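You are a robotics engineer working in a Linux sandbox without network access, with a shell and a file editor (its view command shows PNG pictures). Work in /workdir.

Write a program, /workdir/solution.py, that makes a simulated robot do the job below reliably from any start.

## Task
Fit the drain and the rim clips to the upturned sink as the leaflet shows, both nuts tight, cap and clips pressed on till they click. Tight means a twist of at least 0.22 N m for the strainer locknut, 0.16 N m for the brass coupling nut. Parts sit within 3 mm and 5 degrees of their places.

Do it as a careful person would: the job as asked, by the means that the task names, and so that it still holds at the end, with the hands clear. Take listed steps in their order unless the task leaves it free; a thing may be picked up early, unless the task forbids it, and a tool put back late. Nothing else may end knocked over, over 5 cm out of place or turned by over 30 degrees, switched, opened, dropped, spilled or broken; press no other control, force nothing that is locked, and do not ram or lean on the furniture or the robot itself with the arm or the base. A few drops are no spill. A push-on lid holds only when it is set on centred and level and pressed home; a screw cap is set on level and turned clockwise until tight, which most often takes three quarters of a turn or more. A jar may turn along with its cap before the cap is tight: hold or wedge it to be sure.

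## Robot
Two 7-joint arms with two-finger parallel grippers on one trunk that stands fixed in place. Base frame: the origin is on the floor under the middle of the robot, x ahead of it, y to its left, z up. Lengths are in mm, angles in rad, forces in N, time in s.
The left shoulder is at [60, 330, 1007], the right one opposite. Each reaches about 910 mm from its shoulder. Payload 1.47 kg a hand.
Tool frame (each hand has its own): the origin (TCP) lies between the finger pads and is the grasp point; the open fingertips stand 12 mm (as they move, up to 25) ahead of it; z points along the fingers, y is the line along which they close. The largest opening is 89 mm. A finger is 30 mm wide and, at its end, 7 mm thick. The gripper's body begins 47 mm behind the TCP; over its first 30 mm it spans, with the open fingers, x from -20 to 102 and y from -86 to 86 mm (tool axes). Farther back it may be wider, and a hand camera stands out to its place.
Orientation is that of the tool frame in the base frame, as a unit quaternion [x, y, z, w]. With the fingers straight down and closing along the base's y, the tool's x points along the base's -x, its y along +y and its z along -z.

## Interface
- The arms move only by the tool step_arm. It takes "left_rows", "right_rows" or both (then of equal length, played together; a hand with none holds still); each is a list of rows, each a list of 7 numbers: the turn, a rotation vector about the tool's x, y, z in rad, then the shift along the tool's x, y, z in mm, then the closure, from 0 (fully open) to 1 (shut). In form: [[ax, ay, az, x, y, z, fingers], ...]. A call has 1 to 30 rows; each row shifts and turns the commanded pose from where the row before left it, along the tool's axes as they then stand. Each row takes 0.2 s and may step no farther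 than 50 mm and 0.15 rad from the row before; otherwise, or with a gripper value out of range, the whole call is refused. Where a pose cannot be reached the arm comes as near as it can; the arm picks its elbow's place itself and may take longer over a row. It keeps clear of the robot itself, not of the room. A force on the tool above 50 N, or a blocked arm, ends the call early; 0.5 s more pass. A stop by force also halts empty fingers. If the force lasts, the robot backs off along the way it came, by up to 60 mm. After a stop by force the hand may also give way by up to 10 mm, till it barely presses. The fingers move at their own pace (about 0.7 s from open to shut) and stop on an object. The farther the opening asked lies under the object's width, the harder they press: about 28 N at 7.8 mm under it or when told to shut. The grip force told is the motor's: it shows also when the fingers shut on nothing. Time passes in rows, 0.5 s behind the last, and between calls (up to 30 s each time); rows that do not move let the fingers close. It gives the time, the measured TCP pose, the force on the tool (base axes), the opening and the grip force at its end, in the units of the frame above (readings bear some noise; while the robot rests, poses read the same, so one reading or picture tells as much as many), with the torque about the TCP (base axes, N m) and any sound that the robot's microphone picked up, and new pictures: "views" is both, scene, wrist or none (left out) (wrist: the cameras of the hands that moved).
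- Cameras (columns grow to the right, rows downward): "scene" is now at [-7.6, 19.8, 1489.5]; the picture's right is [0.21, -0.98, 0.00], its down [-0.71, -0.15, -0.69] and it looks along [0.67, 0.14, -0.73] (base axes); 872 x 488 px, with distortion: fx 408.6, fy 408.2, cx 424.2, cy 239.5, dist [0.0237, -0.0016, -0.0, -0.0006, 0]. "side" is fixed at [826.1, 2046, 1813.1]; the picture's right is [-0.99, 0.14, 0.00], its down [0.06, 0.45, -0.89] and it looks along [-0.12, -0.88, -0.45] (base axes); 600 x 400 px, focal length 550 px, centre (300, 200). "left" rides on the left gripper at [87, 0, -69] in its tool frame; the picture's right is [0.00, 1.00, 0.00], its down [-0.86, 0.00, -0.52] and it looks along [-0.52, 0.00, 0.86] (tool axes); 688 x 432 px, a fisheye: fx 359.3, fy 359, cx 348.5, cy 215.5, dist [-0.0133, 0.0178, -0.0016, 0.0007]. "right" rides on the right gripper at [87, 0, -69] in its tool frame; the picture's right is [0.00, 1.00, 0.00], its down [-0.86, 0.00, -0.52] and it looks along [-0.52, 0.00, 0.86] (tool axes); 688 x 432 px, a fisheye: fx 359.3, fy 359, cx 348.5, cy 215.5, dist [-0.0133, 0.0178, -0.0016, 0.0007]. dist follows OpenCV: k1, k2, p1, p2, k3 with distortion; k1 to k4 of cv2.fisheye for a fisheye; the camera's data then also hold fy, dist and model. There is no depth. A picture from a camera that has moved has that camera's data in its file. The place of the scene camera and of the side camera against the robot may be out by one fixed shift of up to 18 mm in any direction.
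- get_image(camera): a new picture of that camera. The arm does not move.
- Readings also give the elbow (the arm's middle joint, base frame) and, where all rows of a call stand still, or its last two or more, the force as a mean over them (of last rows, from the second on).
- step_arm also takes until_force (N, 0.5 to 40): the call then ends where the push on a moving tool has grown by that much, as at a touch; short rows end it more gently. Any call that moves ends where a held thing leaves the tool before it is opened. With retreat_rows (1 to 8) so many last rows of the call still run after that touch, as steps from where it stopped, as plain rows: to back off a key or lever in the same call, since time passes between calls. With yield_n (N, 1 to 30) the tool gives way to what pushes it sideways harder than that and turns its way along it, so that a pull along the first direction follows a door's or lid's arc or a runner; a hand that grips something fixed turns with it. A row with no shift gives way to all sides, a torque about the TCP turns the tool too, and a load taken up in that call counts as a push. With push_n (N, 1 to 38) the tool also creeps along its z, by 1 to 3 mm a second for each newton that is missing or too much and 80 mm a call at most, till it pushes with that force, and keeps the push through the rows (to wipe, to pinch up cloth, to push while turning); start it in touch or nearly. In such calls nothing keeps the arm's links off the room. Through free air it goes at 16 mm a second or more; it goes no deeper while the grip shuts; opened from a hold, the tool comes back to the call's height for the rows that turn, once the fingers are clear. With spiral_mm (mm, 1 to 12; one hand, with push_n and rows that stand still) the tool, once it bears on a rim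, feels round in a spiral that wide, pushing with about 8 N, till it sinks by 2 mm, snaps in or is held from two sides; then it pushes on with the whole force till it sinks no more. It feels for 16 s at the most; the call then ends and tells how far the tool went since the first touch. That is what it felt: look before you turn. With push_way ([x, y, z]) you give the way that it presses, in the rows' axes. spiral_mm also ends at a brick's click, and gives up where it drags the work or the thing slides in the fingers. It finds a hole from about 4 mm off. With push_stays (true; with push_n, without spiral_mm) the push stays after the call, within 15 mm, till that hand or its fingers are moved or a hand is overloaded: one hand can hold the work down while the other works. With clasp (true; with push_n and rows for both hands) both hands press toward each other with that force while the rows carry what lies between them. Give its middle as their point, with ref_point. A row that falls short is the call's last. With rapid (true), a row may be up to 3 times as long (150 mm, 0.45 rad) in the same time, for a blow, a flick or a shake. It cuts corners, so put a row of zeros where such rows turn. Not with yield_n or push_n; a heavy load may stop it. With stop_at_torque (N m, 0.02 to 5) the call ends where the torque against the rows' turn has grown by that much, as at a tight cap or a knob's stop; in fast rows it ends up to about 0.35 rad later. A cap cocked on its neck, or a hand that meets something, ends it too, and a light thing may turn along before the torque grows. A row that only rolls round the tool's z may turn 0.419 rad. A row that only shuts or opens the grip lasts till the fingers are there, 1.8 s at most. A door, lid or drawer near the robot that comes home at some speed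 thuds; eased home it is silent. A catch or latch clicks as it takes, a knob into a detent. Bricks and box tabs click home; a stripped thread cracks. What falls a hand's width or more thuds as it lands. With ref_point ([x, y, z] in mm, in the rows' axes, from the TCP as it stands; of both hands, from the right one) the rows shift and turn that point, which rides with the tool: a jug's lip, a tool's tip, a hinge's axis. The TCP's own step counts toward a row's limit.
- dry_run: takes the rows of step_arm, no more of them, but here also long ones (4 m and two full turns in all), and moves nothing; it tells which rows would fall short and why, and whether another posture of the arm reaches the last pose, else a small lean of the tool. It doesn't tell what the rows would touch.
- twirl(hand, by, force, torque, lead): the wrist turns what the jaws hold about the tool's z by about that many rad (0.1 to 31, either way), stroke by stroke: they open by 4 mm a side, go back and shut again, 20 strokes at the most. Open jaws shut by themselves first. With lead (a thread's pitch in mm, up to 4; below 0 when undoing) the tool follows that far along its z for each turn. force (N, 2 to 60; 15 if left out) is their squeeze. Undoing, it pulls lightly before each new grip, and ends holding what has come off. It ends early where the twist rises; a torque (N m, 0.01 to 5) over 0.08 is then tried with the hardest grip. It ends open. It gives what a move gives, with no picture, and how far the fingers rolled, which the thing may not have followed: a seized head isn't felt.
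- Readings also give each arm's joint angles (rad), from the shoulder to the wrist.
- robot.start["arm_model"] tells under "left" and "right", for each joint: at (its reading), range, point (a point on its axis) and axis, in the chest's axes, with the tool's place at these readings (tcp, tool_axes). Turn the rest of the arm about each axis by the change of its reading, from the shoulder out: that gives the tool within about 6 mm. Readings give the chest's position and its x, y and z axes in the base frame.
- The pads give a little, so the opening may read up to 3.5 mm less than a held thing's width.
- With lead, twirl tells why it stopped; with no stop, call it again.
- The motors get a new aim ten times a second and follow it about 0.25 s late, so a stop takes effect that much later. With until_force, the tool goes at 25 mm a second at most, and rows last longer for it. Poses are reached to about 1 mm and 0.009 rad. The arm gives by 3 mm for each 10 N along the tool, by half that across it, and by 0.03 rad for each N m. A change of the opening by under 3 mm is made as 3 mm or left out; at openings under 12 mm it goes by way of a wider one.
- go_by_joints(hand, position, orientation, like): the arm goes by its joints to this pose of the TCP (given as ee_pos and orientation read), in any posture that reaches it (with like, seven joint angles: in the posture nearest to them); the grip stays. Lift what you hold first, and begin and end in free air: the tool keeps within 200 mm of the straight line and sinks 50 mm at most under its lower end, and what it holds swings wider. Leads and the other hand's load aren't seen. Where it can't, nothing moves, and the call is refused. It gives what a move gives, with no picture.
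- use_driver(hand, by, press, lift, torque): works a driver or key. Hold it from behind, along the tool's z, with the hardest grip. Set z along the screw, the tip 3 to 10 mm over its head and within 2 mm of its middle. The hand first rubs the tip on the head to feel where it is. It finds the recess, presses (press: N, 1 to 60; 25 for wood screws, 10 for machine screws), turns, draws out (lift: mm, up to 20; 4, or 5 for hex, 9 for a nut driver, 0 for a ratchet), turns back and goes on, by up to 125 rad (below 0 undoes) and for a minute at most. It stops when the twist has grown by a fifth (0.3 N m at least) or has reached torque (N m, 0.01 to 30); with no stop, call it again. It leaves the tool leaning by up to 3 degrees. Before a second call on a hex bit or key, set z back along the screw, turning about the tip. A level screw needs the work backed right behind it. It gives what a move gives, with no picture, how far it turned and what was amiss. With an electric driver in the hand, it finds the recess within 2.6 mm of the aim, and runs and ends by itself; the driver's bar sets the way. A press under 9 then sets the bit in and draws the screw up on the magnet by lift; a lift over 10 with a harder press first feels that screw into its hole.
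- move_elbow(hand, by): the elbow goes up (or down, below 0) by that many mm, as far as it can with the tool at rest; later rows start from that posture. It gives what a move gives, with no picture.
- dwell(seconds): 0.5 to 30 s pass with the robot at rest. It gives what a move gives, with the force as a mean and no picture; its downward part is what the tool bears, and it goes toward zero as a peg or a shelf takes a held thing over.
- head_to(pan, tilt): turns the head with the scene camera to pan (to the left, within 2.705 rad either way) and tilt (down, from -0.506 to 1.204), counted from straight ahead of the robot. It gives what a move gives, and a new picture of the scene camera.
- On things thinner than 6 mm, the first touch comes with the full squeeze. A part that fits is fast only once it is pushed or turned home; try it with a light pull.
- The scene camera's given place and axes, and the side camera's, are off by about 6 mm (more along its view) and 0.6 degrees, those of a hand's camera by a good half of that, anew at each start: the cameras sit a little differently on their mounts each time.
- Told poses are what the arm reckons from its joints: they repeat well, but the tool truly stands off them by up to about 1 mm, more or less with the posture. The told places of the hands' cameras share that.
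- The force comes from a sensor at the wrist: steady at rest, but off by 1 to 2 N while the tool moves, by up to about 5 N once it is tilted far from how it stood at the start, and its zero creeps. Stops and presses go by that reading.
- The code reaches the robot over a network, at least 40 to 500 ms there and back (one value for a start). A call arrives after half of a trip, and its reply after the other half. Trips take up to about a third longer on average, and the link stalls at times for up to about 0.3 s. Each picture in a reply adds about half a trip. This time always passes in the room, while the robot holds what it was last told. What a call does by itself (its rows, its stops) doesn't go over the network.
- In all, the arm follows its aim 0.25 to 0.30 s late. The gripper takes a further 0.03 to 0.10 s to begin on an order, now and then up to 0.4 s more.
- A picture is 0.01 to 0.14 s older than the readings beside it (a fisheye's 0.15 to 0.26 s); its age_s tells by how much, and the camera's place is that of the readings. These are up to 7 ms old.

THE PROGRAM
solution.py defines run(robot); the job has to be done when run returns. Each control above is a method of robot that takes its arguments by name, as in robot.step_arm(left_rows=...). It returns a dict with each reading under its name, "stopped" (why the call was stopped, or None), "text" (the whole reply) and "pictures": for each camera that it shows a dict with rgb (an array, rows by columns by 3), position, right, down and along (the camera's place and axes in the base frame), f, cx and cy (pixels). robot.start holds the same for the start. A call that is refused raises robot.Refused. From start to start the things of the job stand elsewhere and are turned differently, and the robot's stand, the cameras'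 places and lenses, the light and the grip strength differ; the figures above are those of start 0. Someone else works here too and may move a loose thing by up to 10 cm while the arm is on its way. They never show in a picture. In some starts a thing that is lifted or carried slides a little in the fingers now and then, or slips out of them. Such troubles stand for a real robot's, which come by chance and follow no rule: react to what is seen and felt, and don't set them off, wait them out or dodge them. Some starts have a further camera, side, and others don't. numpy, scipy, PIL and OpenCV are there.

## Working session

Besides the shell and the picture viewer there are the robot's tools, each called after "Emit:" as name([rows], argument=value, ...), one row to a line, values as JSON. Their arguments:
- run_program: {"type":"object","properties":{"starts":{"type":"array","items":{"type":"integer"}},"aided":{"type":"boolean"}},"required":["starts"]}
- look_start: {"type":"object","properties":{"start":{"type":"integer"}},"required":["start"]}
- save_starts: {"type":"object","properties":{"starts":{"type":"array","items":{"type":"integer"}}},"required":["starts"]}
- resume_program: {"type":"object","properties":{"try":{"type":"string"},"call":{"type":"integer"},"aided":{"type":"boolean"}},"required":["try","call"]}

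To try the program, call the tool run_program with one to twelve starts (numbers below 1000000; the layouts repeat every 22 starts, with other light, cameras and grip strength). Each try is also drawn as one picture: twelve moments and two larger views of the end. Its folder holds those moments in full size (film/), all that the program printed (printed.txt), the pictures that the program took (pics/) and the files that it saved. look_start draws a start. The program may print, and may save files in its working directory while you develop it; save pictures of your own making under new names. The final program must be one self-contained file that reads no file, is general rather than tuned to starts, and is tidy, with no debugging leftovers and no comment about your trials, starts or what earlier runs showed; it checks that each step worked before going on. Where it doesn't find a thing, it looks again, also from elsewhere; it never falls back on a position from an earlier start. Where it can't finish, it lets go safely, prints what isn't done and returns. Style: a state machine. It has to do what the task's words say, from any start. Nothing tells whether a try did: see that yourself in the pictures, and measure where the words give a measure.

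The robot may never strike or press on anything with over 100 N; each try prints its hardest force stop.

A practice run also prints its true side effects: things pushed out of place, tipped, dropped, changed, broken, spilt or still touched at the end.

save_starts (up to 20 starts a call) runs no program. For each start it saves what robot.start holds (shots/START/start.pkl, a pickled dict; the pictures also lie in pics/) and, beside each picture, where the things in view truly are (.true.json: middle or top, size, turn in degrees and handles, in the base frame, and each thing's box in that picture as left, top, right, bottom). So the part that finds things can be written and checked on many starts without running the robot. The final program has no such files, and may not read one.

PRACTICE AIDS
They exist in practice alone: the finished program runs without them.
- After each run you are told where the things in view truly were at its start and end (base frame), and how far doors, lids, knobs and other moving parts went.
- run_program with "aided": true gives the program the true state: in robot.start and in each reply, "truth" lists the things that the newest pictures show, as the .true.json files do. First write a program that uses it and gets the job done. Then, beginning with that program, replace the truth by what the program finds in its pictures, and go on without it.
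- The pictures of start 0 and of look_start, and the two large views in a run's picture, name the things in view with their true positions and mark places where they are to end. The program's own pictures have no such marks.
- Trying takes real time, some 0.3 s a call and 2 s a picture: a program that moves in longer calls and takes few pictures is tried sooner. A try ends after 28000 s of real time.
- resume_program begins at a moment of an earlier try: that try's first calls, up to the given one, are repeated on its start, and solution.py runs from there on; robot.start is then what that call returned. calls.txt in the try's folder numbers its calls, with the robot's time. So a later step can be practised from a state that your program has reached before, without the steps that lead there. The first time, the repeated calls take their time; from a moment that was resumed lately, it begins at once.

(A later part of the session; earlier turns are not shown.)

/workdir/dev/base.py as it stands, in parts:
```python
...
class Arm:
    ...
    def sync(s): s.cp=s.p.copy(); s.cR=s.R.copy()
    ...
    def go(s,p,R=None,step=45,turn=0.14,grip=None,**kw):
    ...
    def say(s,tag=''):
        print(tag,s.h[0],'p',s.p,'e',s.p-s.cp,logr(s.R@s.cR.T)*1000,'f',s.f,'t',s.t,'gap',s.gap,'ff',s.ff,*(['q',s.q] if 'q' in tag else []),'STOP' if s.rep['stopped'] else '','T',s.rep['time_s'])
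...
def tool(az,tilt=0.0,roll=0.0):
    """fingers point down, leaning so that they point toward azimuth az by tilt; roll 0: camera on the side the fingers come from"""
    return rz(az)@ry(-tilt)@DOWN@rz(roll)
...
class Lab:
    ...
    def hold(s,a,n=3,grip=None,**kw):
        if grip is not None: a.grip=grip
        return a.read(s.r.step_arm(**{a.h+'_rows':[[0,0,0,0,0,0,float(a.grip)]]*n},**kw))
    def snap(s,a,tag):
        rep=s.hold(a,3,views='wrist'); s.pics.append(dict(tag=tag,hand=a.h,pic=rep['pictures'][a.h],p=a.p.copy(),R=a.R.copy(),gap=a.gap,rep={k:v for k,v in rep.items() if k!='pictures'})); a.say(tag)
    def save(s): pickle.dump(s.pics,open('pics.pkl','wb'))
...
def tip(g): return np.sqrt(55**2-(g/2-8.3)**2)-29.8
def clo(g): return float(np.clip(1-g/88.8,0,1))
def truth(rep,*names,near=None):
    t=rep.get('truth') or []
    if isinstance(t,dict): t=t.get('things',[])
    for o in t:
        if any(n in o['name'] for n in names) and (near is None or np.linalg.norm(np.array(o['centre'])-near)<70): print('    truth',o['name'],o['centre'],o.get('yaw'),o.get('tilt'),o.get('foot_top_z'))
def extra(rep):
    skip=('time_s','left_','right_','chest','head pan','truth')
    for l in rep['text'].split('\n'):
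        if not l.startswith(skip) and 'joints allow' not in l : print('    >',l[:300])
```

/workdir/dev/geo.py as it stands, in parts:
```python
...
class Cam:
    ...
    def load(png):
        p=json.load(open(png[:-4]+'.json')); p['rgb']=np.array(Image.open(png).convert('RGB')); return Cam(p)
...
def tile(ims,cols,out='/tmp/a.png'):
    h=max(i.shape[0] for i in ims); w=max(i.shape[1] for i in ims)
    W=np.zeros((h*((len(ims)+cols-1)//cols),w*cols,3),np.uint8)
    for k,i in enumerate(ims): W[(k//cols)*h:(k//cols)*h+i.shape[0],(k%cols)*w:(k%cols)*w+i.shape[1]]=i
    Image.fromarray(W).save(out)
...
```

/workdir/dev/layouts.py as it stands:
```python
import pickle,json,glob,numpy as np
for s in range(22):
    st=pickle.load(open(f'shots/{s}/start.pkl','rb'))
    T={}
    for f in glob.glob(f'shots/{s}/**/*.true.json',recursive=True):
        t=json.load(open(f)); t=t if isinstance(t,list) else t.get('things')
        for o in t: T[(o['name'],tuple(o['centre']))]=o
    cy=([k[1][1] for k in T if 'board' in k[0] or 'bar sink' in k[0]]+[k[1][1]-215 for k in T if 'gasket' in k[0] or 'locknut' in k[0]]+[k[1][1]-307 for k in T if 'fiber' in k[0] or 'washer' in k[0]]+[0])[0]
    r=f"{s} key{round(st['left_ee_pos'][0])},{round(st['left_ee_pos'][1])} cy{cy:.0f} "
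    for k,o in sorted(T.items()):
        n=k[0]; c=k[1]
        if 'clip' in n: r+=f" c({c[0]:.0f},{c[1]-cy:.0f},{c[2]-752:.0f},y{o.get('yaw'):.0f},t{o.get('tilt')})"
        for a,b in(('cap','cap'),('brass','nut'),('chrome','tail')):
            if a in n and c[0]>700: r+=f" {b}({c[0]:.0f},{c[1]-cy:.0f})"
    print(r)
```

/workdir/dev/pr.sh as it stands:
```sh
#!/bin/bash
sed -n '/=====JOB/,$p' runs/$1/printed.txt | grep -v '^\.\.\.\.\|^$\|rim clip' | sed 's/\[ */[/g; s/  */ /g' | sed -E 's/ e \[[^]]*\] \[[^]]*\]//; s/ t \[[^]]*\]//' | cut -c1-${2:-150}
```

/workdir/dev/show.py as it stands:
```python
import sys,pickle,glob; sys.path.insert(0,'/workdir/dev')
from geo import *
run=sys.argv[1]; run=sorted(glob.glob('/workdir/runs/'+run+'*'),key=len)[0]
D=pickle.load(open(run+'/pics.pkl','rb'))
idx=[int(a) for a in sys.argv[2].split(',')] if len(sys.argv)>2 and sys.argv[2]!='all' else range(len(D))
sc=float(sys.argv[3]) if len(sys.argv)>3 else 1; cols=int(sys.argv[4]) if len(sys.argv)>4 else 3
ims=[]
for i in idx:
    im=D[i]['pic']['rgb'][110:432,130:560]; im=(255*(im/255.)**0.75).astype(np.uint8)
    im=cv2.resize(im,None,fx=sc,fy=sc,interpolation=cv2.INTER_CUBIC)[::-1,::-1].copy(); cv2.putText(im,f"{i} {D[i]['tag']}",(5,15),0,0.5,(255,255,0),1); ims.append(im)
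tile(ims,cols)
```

```bash
cd /workdir; python3 dev/layouts.py | cut -c1-330; python3 - <<'E'
import pickle
for s in (0,1,2,3,4,5,7,8,13,15,18,21):
    D=pickle.load(open(f'runs/010_start{s}/pics.pkl','rb'))
    print(s,[(i,d['hand'][0],d['tag']) for i,d in enumerate(D) if d['tag'] not in('survey','clip')], len(D))
E
```

```text
0 key367,375 cy130  tail(764,-208) c(570,432,7,y90,t73) c(705,-422,7,y-113,t90) c(765,-264,7,y110,t90) c(779,295,7,y-31,t90)
1 key379,378 cy130  c(669,410,7,y-41,t90) c(686,382,7,y148,t90) c(762,-246,7,y-154,t90) c(763,-349,7,y-35,t90)
2 key347,306 cy130  tail(770,-292) c(677,-408,7,y-16,t90) c(703,-308,7,y124,t90) c(750,296,7,y-44,t90) c(762,249,7,y12,t90)
3 key385,257 cy80  cap(769,-194) c(555,424,7,y132,t90) c(737,394,7,y35,t90) c(756,-257,7,y154,t90) c(762,-369,7,y80,t90)
4 key367,282 cy130  nut(761,-290) c(594,440,2,y90,t91) c(638,407,7,y108,t90) c(662,-388,7,y-91,t90) c(781,-231,7,y-54,t90)
5 key419,491 cy180  tail(736,-218) c(627,-420,7,y-170,t90) c(630,408,7,y7,t90) c(745,325,7,y23,t90) c(753,-273,7,y128,t90)
6 key357,294 cy130  tail(746,-328) c(537,-252,0,y176,t74) c(605,424,7,y88,t90) c(737,316,7,y149,t90) c(756,-269,7,y50,t90)
7 key332,323 cy130  tail(761,-245) c(685,-307,21,y-90,t0) c(698,431,7,y101,t90) c(732,296,7,y-159,t90) c(751,-344,7,y168,t90)
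8 key379,264 cy80  tail(738,-255) c(561,-417,7,y-4,t90) c(647,380,7,y-51,t90) c(704,371,7,y-147,t90) c(735,-180,7,y138,t90)
9 key293,656 cy80  tail(739,-256) c(633,-380,7,y-88,t90) c(685,-307,21,y-90,t0) c(757,173,7,y-43,t90) c(786,305,7,y-11,t90)
10 key387,253 cy80  nut(774,-240) c(531,391,0,y177,t74) c(591,403,7,y-17,t90) c(692,-394,7,y170,t90) c(714,-323,7,y-130,t90)
11 key328,213 cy80  tail(762,-275) cap(763,-194) c(654,-398,7,y-144,t90) c(678,388,7,y-22,t90) c(685,-307,21,y-90,t0) c(728,423,7,y137,t90)
12 key404,344 cy80  tail(752,-258) c(594,417,7,y15,t90) c(636,-443,1,y-90,t105) c(702,-290,7,y-162,t90) c(748,234,7,y-179,t90)
13 key388,254 cy80  tail(762,-321) c(659,-393,7,y-5,t90) c(751,-217,7,y-47,t90) c(768,202,7,y-10,t90) c(768,276,7,y157,t90)
14 key385,258 cy130  nut(768,-208) c(707,-288,7,y-123,t90) c(742,-361,7,y18,t90) c(742,195,7,y42,t90) c(747,378,7,y106,t90)
15 key479,416 cy130  cap(746,-303) c(559,410,7,y-88,t90) c(628,-378,7,y114,t90) c(685,-307,21,y-90,t0) c(754,206,7,y-178,t90)
16 key358,294 cy130  tail(751,-197) c(636,-411,7,y-145,t90) c(647,365,7,y-172,t90) c(729,-253,7,y77,t90) c(780,173,7,y-87,t90)
17 key407,275 cy80  tail(733,-208) cap(782,-290) c(572,432,7,y75,t90) c(710,-267,7,y-112,t90) c(745,-387,7,y78,t90) c(745,298,7,y-165,t90)
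18 key485,442 cy130  tail(719,-195) cap(782,-190) c(534,-341,0,y-173,t74) c(627,446,0,y90,t109) c(693,424,7,y129,t90) c(731,-286,7,y-41,t90)
19 key298,653 cy80  tail(755,-230) cap(764,-298) c(685,-307,21,y-90,t0) c(695,-393,7,y21,t90) c(757,411,7,y-12,t90) c(778,228,7,y3,t90)
20 key307,243 cy130  tail(752,-307) c(548,-446,0,y-90,t109) c(630,402,7,y-5,t90) c(735,428,7,y103,t90) c(752,-197,7,y127,t90)
21 key417,362 cy130  nut(781,-242) c(552,-384,7,y149,t90) c(705,-285,7,y-124,t90) c(714,360,7,y-28,t90) c(730,442,1,y90,t112)
0 [(4, 'l', 'pre gasket'), (5, 'l', 'pre gasket'), (6, 'l', 'over gasket'), (7, 'l', 'gasket dropped'), (8, 'l', 'gasket pushed'), (9, 'l', 'gasket pushed'), (10, 'l', 'pre fiber'), (11, 'l', 'over fiber'), (12, 'l', 'fiber on'), (13, 'l', 'pre locknut'), (14, 'l', 'over locknut'), (15, 'l', 'twirled'), (16, 'l', 'locknut on')] 17
1 [(4, 'l', 'drain'), (5, 'l', 'pre washer'), (6, 'l', 'over washer'), (7, 'l', 'washer on'), (8, 'r', 'washer'), (9, 'r', 'pre chrome'), (10, 'r', 'over tail'), (11, 'r', 'tail on'), (12, 'r', 'pre brass'), (13, 'r', 'over brass'), (14, 'r', 'brass on'), (15, 'l', 'pre stroke'), (16, 'l', 'stroked'), (17, 'l', 'brass done'), (18, 'r', 'pre cap'), (19, 'r', 'over cap'), (20, 'r', 'cap on')] 21
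2 [(12, 'l', 'drain'), (13, 'l', 'pre washer'), (14, 'l', 'over washer'), (15, 'l', 'washer on'), (16, 'r', 'washer'), (17, 'r', 'pre chrome'), (18, 'r', 'over tail'), (19, 'r', 'tail on')] 20
3 [(12, 'l', 'pre gasket'), (13, 'l', 'pre gasket'), (14, 'l', 'over gasket'), (15, 'l', 'gasket dropped'), (16, 'l', 'gasket pushed'), (17, 'l', 'gasket pushed'), (18, 'l', 'pre fiber'), (19, 'l', 'over fiber'), (20, 'l', 'fiber on'), (21, 'l', 'pre locknut'), (22, 'l', 'over locknut'), (23, 'l', 'twirled'), (24, 'l', 'locknut on')] 25
4 [] 12
5 [] 12
7 [(12, 'r', 'held'), (13, 'r', 'near tab'), (14, 'r', 'over tab'), (15, 'r', 'left'), (16, 'r', 'tips'), (17, 'r', 'end')] 18
8 [(12, 'l', 'drain'), (13, 'l', 'pre washer'), (14, 'l', 'over washer'), (15, 'l', 'washer on'), (16, 'r', 'washer'), (17, 'r', 'pre chrome'), (18, 'r', 'over tail'), (19, 'r', 'tail on')] 20
13 [] 12
15 [(12, 'r', 'held'), (13, 'r', 'near tab'), (14, 'r', 'over tab'), (15, 'r', 'left'), (16, 'r', 'end')] 17
18 [] 12
21 [] 12
```

View /workdir/start0/pics/000_scene.png

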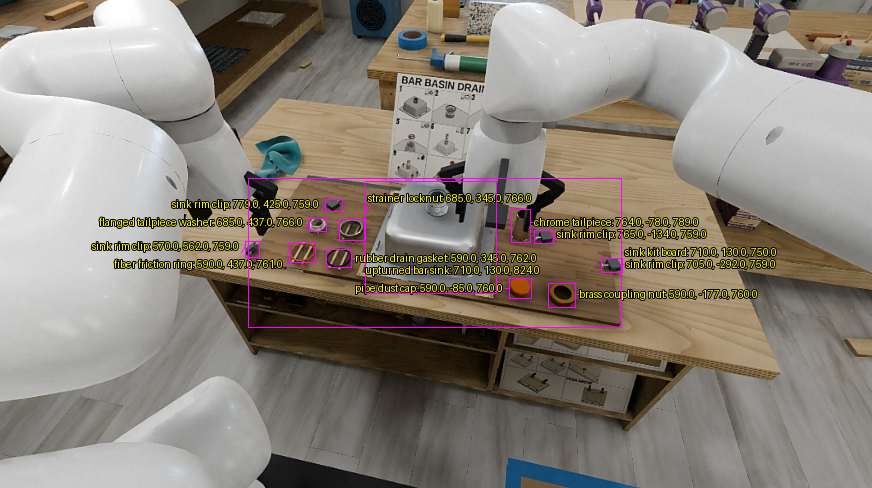

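```bash
cd /workdir; python3 - <<'E'
import sys,pickle; sys.path.insert(0,'dev')
from geo import *
ims=[]
for s,i in ((18,0),(18,1),(21,0),(21,1)):
    D=pickle.load(open(f'runs/010_start{s}/pics.pkl','rb'))
    ims.append(D[i]['pic']['rgb'][::-1,::-1].copy())
tile(ims,2,'/tmp/a.png')
E
python3 dev/show.py 010_start1 4,5,6,7,9,10,12,13,14,18,19,20 1 3; cp /tmp/a.png /tmp/b.png; python3 - <<'E'
import sys,pickle; sys.path.insert(0,'/workdir/dev')
from geo import *
ims=[]
for s,i in ((18,0),(18,1),(21,0),(21,1)):
    D=pickle.load(open(f'/workdir/runs/010_start{s}/pics.pkl','rb'))
    ims.append(D[i]['pic']['rgb'][::-1,::-1].copy())
tile(ims,2,'/tmp/a.png')
E
ls -la /tmp/a.png /tmp/b.png; ls -d runs/010_start1*
```

```text
-rw-r--r-- 1 agent agent 1434173 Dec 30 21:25 /tmp/a.png
-rw-r--r-- 1 agent agent 2295399 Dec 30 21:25 /tmp/b.png
runs/010_start1
runs/010_start13
runs/010_start15
runs/010_start18
```

View /tmp/a.png

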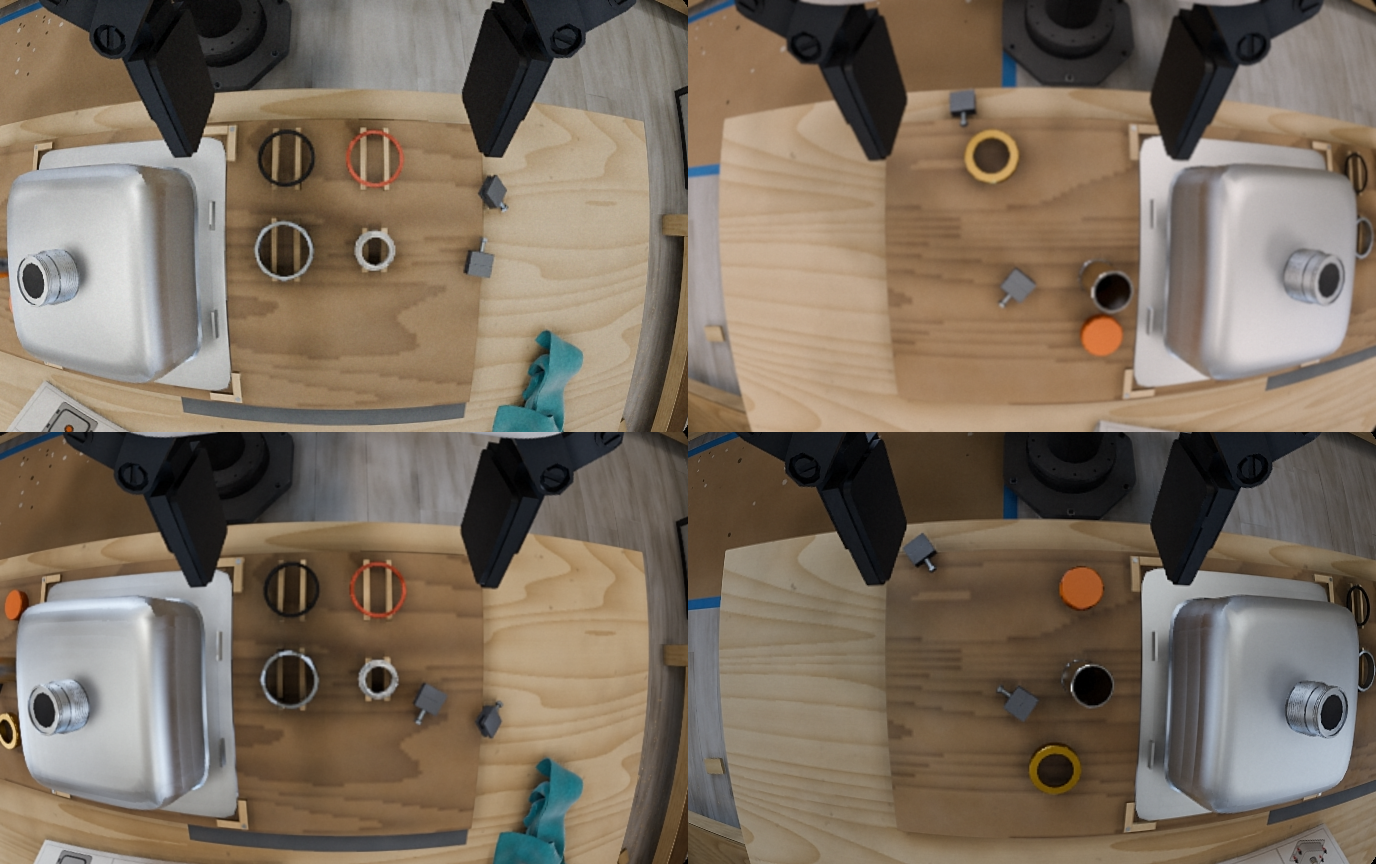

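View /tmp/b.png

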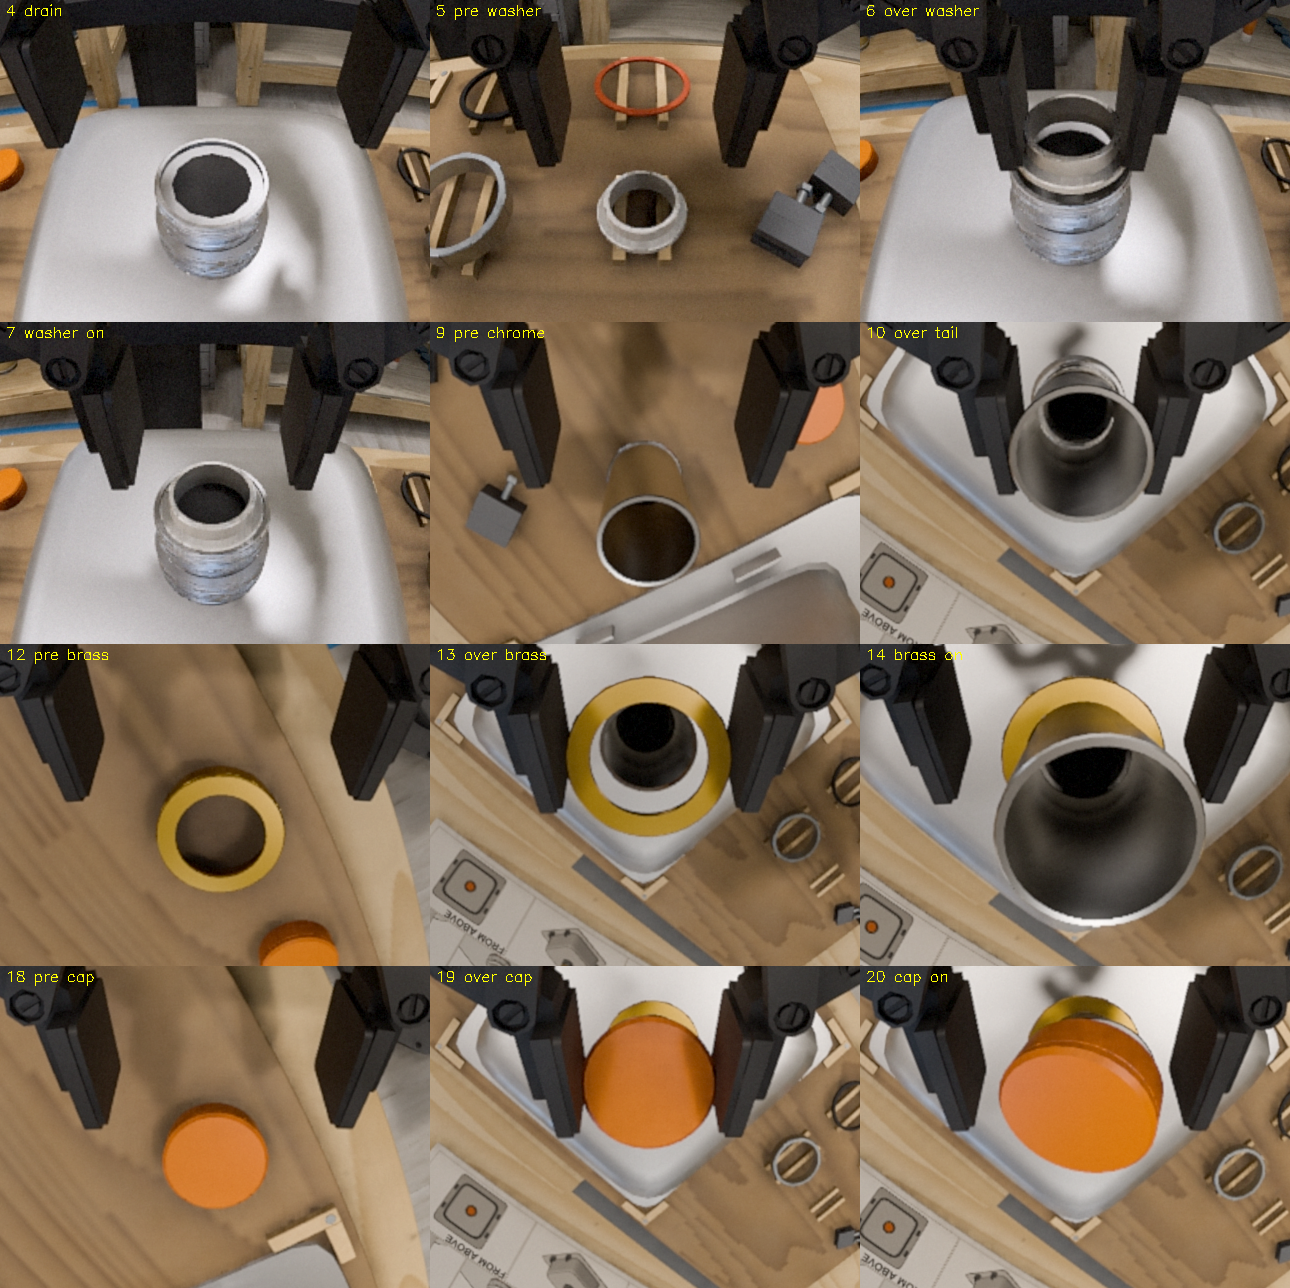

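```bash
cd /workdir; sed -n 1,30p runs/010_start0/calls.txt | cut -c1-150; dev/pr.sh 010_start0 | head -30; cat dev/e8.py
```

```text
1 4.2 s go_by_joints
2 8.7 s go_by_joints
3 10.2 s step_arm
4 11.9 s step_arm
5 13.5 s step_arm
6 15.0 s step_arm
7 16.7 s step_arm
8 18.2 s step_arm
9 20.1 s step_arm
10 21.5 s step_arm
11 23.0 s step_arm
12 24.5 s step_arm
13 26.0 s step_arm
14 27.5 s step_arm
15 29.6 s step_arm
16 31.5 s step_arm
17 32.8 s step_arm
18 35.1 s step_arm
19 37.8 s step_arm
20 38.9 s step_arm
21 40.4 s step_arm
22 42.3 s step_arm
23 43.6 s step_arm
24 45.2 s step_arm
25 46.7 s step_arm
26 48.1 s step_arm
27 49.9 s step_arm
28 51.8 s step_arm
29 54.1 s step_arm
30 57.6 s step_arm
=====JOB
pre gasket l p [589.9 344.7 900.1] f [-0.2 0. -0.5] gap 88.8 ff 0.1 T 24.5
pre gasket l p [590.2 371.2 831.3] f [0. -0.1 -0.3] gap 20.1 ff 0.0 T 27.5
over gasket l p [709.8 155.9 934.3] f [-0.2 -0.1 -0.4] gap 8.2 ff 27.4 T 40.4
gasket dropped l p [709.3 130.5 940.1] f [-0.3 -0.1 -0.4] gap 53.1 ff 0.1 T 46.7
 truth rubber drain gasket [710.0, 131.0, 875.0] -89.0 3 [871.0, 879.0]
tips 876.9868983750249
 > stopped in row 5 (left hand): the force on the tool changed by as much as was asked; the commanded pose now lies on the row's line, as far along as
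gasket pushed l p [710.1 129.8 930.1] f [-0.2 -0.1 -0.3] gap 53.1 ff 0.2 T 54.1
 truth rubber drain gasket [710.0, 131.0, 875.0] -89.0 1 [872.0, 877.0]
tips 877.0868983750249
 > stopped in row 4 (left hand): the force on the tool changed by as much as was asked; the commanded pose now lies on the row's line, as far along as
gasket pushed l p [709.5 129.8 929.5] f [-0.4 0. -0.1] gap 53.1 ff 0.1 T 63.6
 truth rubber drain gasket [711.0, 131.0, 874.0] -89.0 1 [872.0, 877.0]
pre fiber l p [590.3 437.6 828.2] f [-0.3 0.1 -0.3] gap 78.5 ff 0.0 T 71.3
grip l p [590.5 437.6 778.7] f [-0.1 0.1 -0.1] gap 60.1 ff 24.5 T 75.2
over fiber l p [710.6 130.7 924. ] f [-0.4 0.3 -0.8] gap 60.1 ff 23.5 T 83.3
bottom 878.461796628689
fiber on l p [709.9 130.2 935.4] f [-0.5 -0.1 -0.3] gap 74.9 ff 0.0 T 89.9
 truth rubber drain gasket [711.0, 131.0, 874.0] -89.0 0 [872.0, 877.0]
 truth fiber friction ring [710.0, 131.0, 878.0] -89.0 0 [876.0, 879.0]
pre locknut l p [684.6 344.8 833.3] f [-0.5 -0.1 -0.3] gap 77.9 ff 0.1 T 96.1
grip l p [684.8 345.5 783.3] f [-0.6 -0.1 -0.4] gap 59.1 ff 26.9 T 100.3
over locknut l p [711.1 130.8 928.8] f [-0.6 0.1 -1. ] gap 59.1 ff 26.8 T 109.4
bottom 879.0500246305478
twirl l p [710.2 130. 902.4] f [-0.5 -0.2 -0.7] gap 73.6 ff 0.0 T 153.2
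 > fingers rolled: 12.008
 > strokes: 5
twirl l p [709.5 131.8 903. ] f [-0.3 -0.5 -0.3] gap 73.6 ff 0.1 T 202.4
 > fingers rolled: 12.008
def run(robot):
    B=Lab(robot); R=B.R; R.grip=clo(26); print(robot.start['text'][:200]); R.say('start')
    R.go(R.cp*[1,1,0]+[0,0,1020]); R.say('lift'); extra(R.rep)
    R.go([700,70,995],tool(np.radians(45),np.radians(60),np.pi)); R.say('carry'); extra(R.rep)
```

```bash
cd /workdir; cat > dev/e9.py <<'E'
d=np.radians; Z=np.array([0,0,1.])
def run(robot):
    B=Lab(robot); L=B.L; dr=np.array([710,130,0.]); L.grip=clo(53.5)
    try:
        for az in(180,90):
            L.go(dr+Z*(885+tip(53.5)),tool(d(az)),grip=clo(53.5)); L.go(dr+Z*(853+tip(53.5)),step=5,until_force=3); print('tips',L.p[2]-tip(53.5))
            for f in(8,14,20,28,36):
                B.hold(L,8,push_n=f); L.sync(); L.say('push %d'%f); print('tips',L.p[2]-tip(L.gap)); extra(L.rep)
                if L.p[2]-tip(53.5)<858 and f>10: break
            L.go(L.p*[1,1,0]+Z*930); B.snap(L,'gasket pushed'); truth(L.rep,'gasket','bar sink')
    finally:
        B.save(); print('\n'*3+'.'*100)
E
cat dev/base.py dev/e9.py > solution.py
```

```text
(no output)
```

Emit:
resume_program(try="010_start0", call=25, aided=true)

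```text
start 0: the program ran to its end; ended at 77 s after 14 calls; force stops 0; side effects: none; picture: runs/012_start0/film.png
truly, at the start (base frame, mm): rubber drain gasket middle [590.0, 345.0, 762.0], turned -90.0 degrees; fiber friction ring middle [590.0, 437.0, 761.0], turned -90.0 degrees; flanged tailpiece washer middle [685.0, 437.0, 766.0], turned -90.0 degrees; chrome tailpiece middle [764.0, -78.0, 789.0], turned -62.0 degrees; strainer locknut middle [685.0, 345.0, 766.0], turned -90.0 degrees; brass coupling nut middle [590.0, -177.0, 760.0], turned -90.0 degrees; pipe dust cap middle [590.0, -85.0, 760.0], turned -90.0 degrees; sink rim clip middle [779.0, 425.0, 759.0], turned -31.0 degrees; sink rim clip middle [570.0, 562.0, 759.0], turned 90.0 degrees; sink rim clip middle [705.0, -292.0, 759.0], turned -113.0 degrees; sink rim clip middle [765.0, -134.0, 759.0], turned 110.0 degrees; upturned bar sink middle [710.0, 130.0, 824.0], turned -90.0 degrees; sink kit board middle [710.0, 130.0, 750.0], turned -90.0 degrees
truly, at the end (base frame, mm): rubber drain gasket middle [712.0, 130.0, 854.0], turned -89.0 degrees; fiber friction ring middle [590.0, 437.0, 761.0], turned -90.0 degrees; flanged tailpiece washer middle [685.0, 437.0, 766.0], turned -90.0 degrees; chrome tailpiece middle [764.0, -78.0, 789.0], turned -62.0 degrees; strainer locknut middle [685.0, 345.0, 766.0], turned -90.0 degrees; brass coupling nut middle [590.0, -177.0, 760.0], turned -90.0 degrees; pipe dust cap middle [590.0, -85.0, 760.0], turned -90.0 degrees; sink rim clip middle [779.0, 425.0, 759.0], turned -31.0 degrees; sink rim clip middle [570.0, 563.0, 759.0], turned 90.0 degrees; sink rim clip middle [705.0, -292.0, 759.0], turned -113.0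 degrees; sink rim clip middle [765.0, -135.0, 759.0], turned 110.0 degrees; upturned bar sink middle [710.0, 130.0, 824.0], turned -90.0 degrees; sink kit board middle [710.0, 130.0, 750.0], turned -90.0 degrees; sink leaflet middle [1008.0, 103.0, 873.0], turned -92.0 degrees
tips 878.686898375025
push 8 l p [710.8 128.2 898.7] e [0. 0. 0.] [0. 0. 0.] f [-4.5  0.5  7.9] t [ 0.04 -0.01 -0.01] gap 54.1 ff 2.0  T 52.2
tips 876.794705300134
push 14 l p [711.4 127.9 897.1] e [0. 0. 0.] [0. 0. 0.] f [-6.1  0.3 13.5] t [ 0.    0.11 -0.06] gap 55.1 ff 4.3  T 54.7
tips 875.3787665132132
push 20 l p [711.6 127.4 895.1] e [0. 0. 0.] [0. 0. 0.] f [-9.   1.1 19.8] t [ 0.16  0.21 -0.06] gap 56.1 ff 6.1  T 57.2
tips 873.5683577118363
push 28 l p [712.3 128.2 877. ] e [0. 0. 0.] [0. 0. 0.] f [-11.1   2.8  25.7] t [ 0.27  0.31 -0.04] gap 56.8 ff 9.3  T 59.7
tips 855.604394719859
gasket pushed l p [711.5 129.5 906. ] e [ 0.2 -0.1 -0.1] [-0.01 -2.    2.  ] f [-0.3 -0.2 -0.3] t [ 0.03 -0.04  0.  ] gap 53.1 ff 0.1  T 62.5
    truth rubber drain gasket [712.0, 130.0, 854.0] -89.0 0 [852.0, 856.0]
    truth upturned bar sink [710.0, 130.0, 824.0] -90.0 0 [752.0, 897.0]
tips 856.3868983750249
push 8 l p [710.3 129.8 878.1] e [0. 0. 0.] [0. 0. 0.] f [-1.1  1.   7.4] t [ 0.    0.17 -0.03] gap 54.1 ff 2.4  T 71.1
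tips 856.1947053001339
push 14 l p [710.4 129.9 877.7] e [0. 0. 0.] [0. 0. 0.] f [-4.3  2.  14.1] t [ 0.03  0.32 -0.03] gap 54.8 ff 3.4  T 73.6
tips 855.9229702289866
gasket pushed l p [709.2 130.  915.7] e [ 0.1  0.  -0.3] [ 0.   -2.83  0.  ] f [-0.4  0.  -0.3] t [ 0.   -0.05  0.  ] gap 53.1 ff 0.1  T 76.3
    truth rubber drain gasket [712.0, 130.0, 854.0] -89.0 0 [852.0, 856.0]
    truth upturned bar sink [710.0, 130.0, 824.0] -90.0 0 [752.0, 897.0]



....................................................................................................
```

```bash
cd /workdir; cat > /tmp/v.py <<'E'
import sys,pickle; sys.path.insert(0,'/workdir/dev')
from geo import *
ims=[]
for s,i in eval(sys.argv[1]):
    D=pickle.load(open(f'/workdir/runs/010_start{s}/pics.pkl','rb'))
    im=D[i]['pic']['rgb'][110:432,130:560]; im=(255*(im/255.)**0.75).astype(np.uint8)[::-1,::-1].copy(); cv2.putText(im,f"{s}:{i} {D[i]['tag']}",(5,15),0,0.5,(255,255,0),1); ims.append(im)
tile(ims,3,'/tmp/a.png')
E
python3 /tmp/v.py "[(3,14),(3,15),(3,19),(3,22),(3,24),(8,19),(15,12),(15,13),(15,14),(15,15),(18,4),(21,6)]"; dev/pr.sh 010_start15 | grep press | head -14; grep -rn "dry_run" runs/*/printed.txt dev/e*.py | head -5 | cut -c1-400
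```

```text
 press [0.4 0. -0.2] [-0.8 -0.5 3. ] [0. 0. -3.] [0. 0. 0.] 
 press [0.8 -0.4 -0.5] [-0.4 -1. 6.5] [-0.56 -0.15 -6. ] [5.83 -4.45 -0.65] 
 press [0.9 -0.1 -0.6] [-1. -0.6 8.8] [-1.32 -0.13 -9. ] [8.22 -8.25 0.49] 
 press [0.9 0. -0.6] [-0.7 -0.6 11.3] [-2.34 -0.23 -12. ] [1.96 -4.4 -0.82] 
 press [0.8 -0.1 -0.9] [-1.1 -1. 14.3] [-3.27 -0.41 -15. ] [7.13 -8.09 -2.72] 
 press [0.9 -0.2 -1. ] [-0.1 -0.7 16. ] [-4.24 -0.63 -18. ] [8.05 -0.92 4.73] 
 press [0.8 0. -0.9] [0.2 -0.7 18.7] [-4.99 -0.68 -21. ] [2.56 -2.72 1.85] 
 press [0.7 0. -0.9] [0.5 -0.9 21.9] [-5.57 -0.89 -24. ] [0.71 -3.21 -0.16] 
 press [0.7 -0.1 -1. ] [-0.9 -0.7 24.8] [-5.98 -1.16 -27. ] [5.11 -1.24 -0.49] 
 press [0.7 -0.2 -1. ] [-0.6 -0.7 27.8] [-6.81 -1.29 -30. ] [8.93 -5.16 0.71] 
 press [0.7 -0.2 -1. ] [-1.3 -1.1 31.6] [-7.55 -1.34 -33. ] [8.32 -0.53 -1.57] 
 press [1.4 -0.4 -2.8] [5.1 0.6 29.8] [-8.5 -1.51 -36. ] [-6.59 15.16 -9.5 ] snap
```

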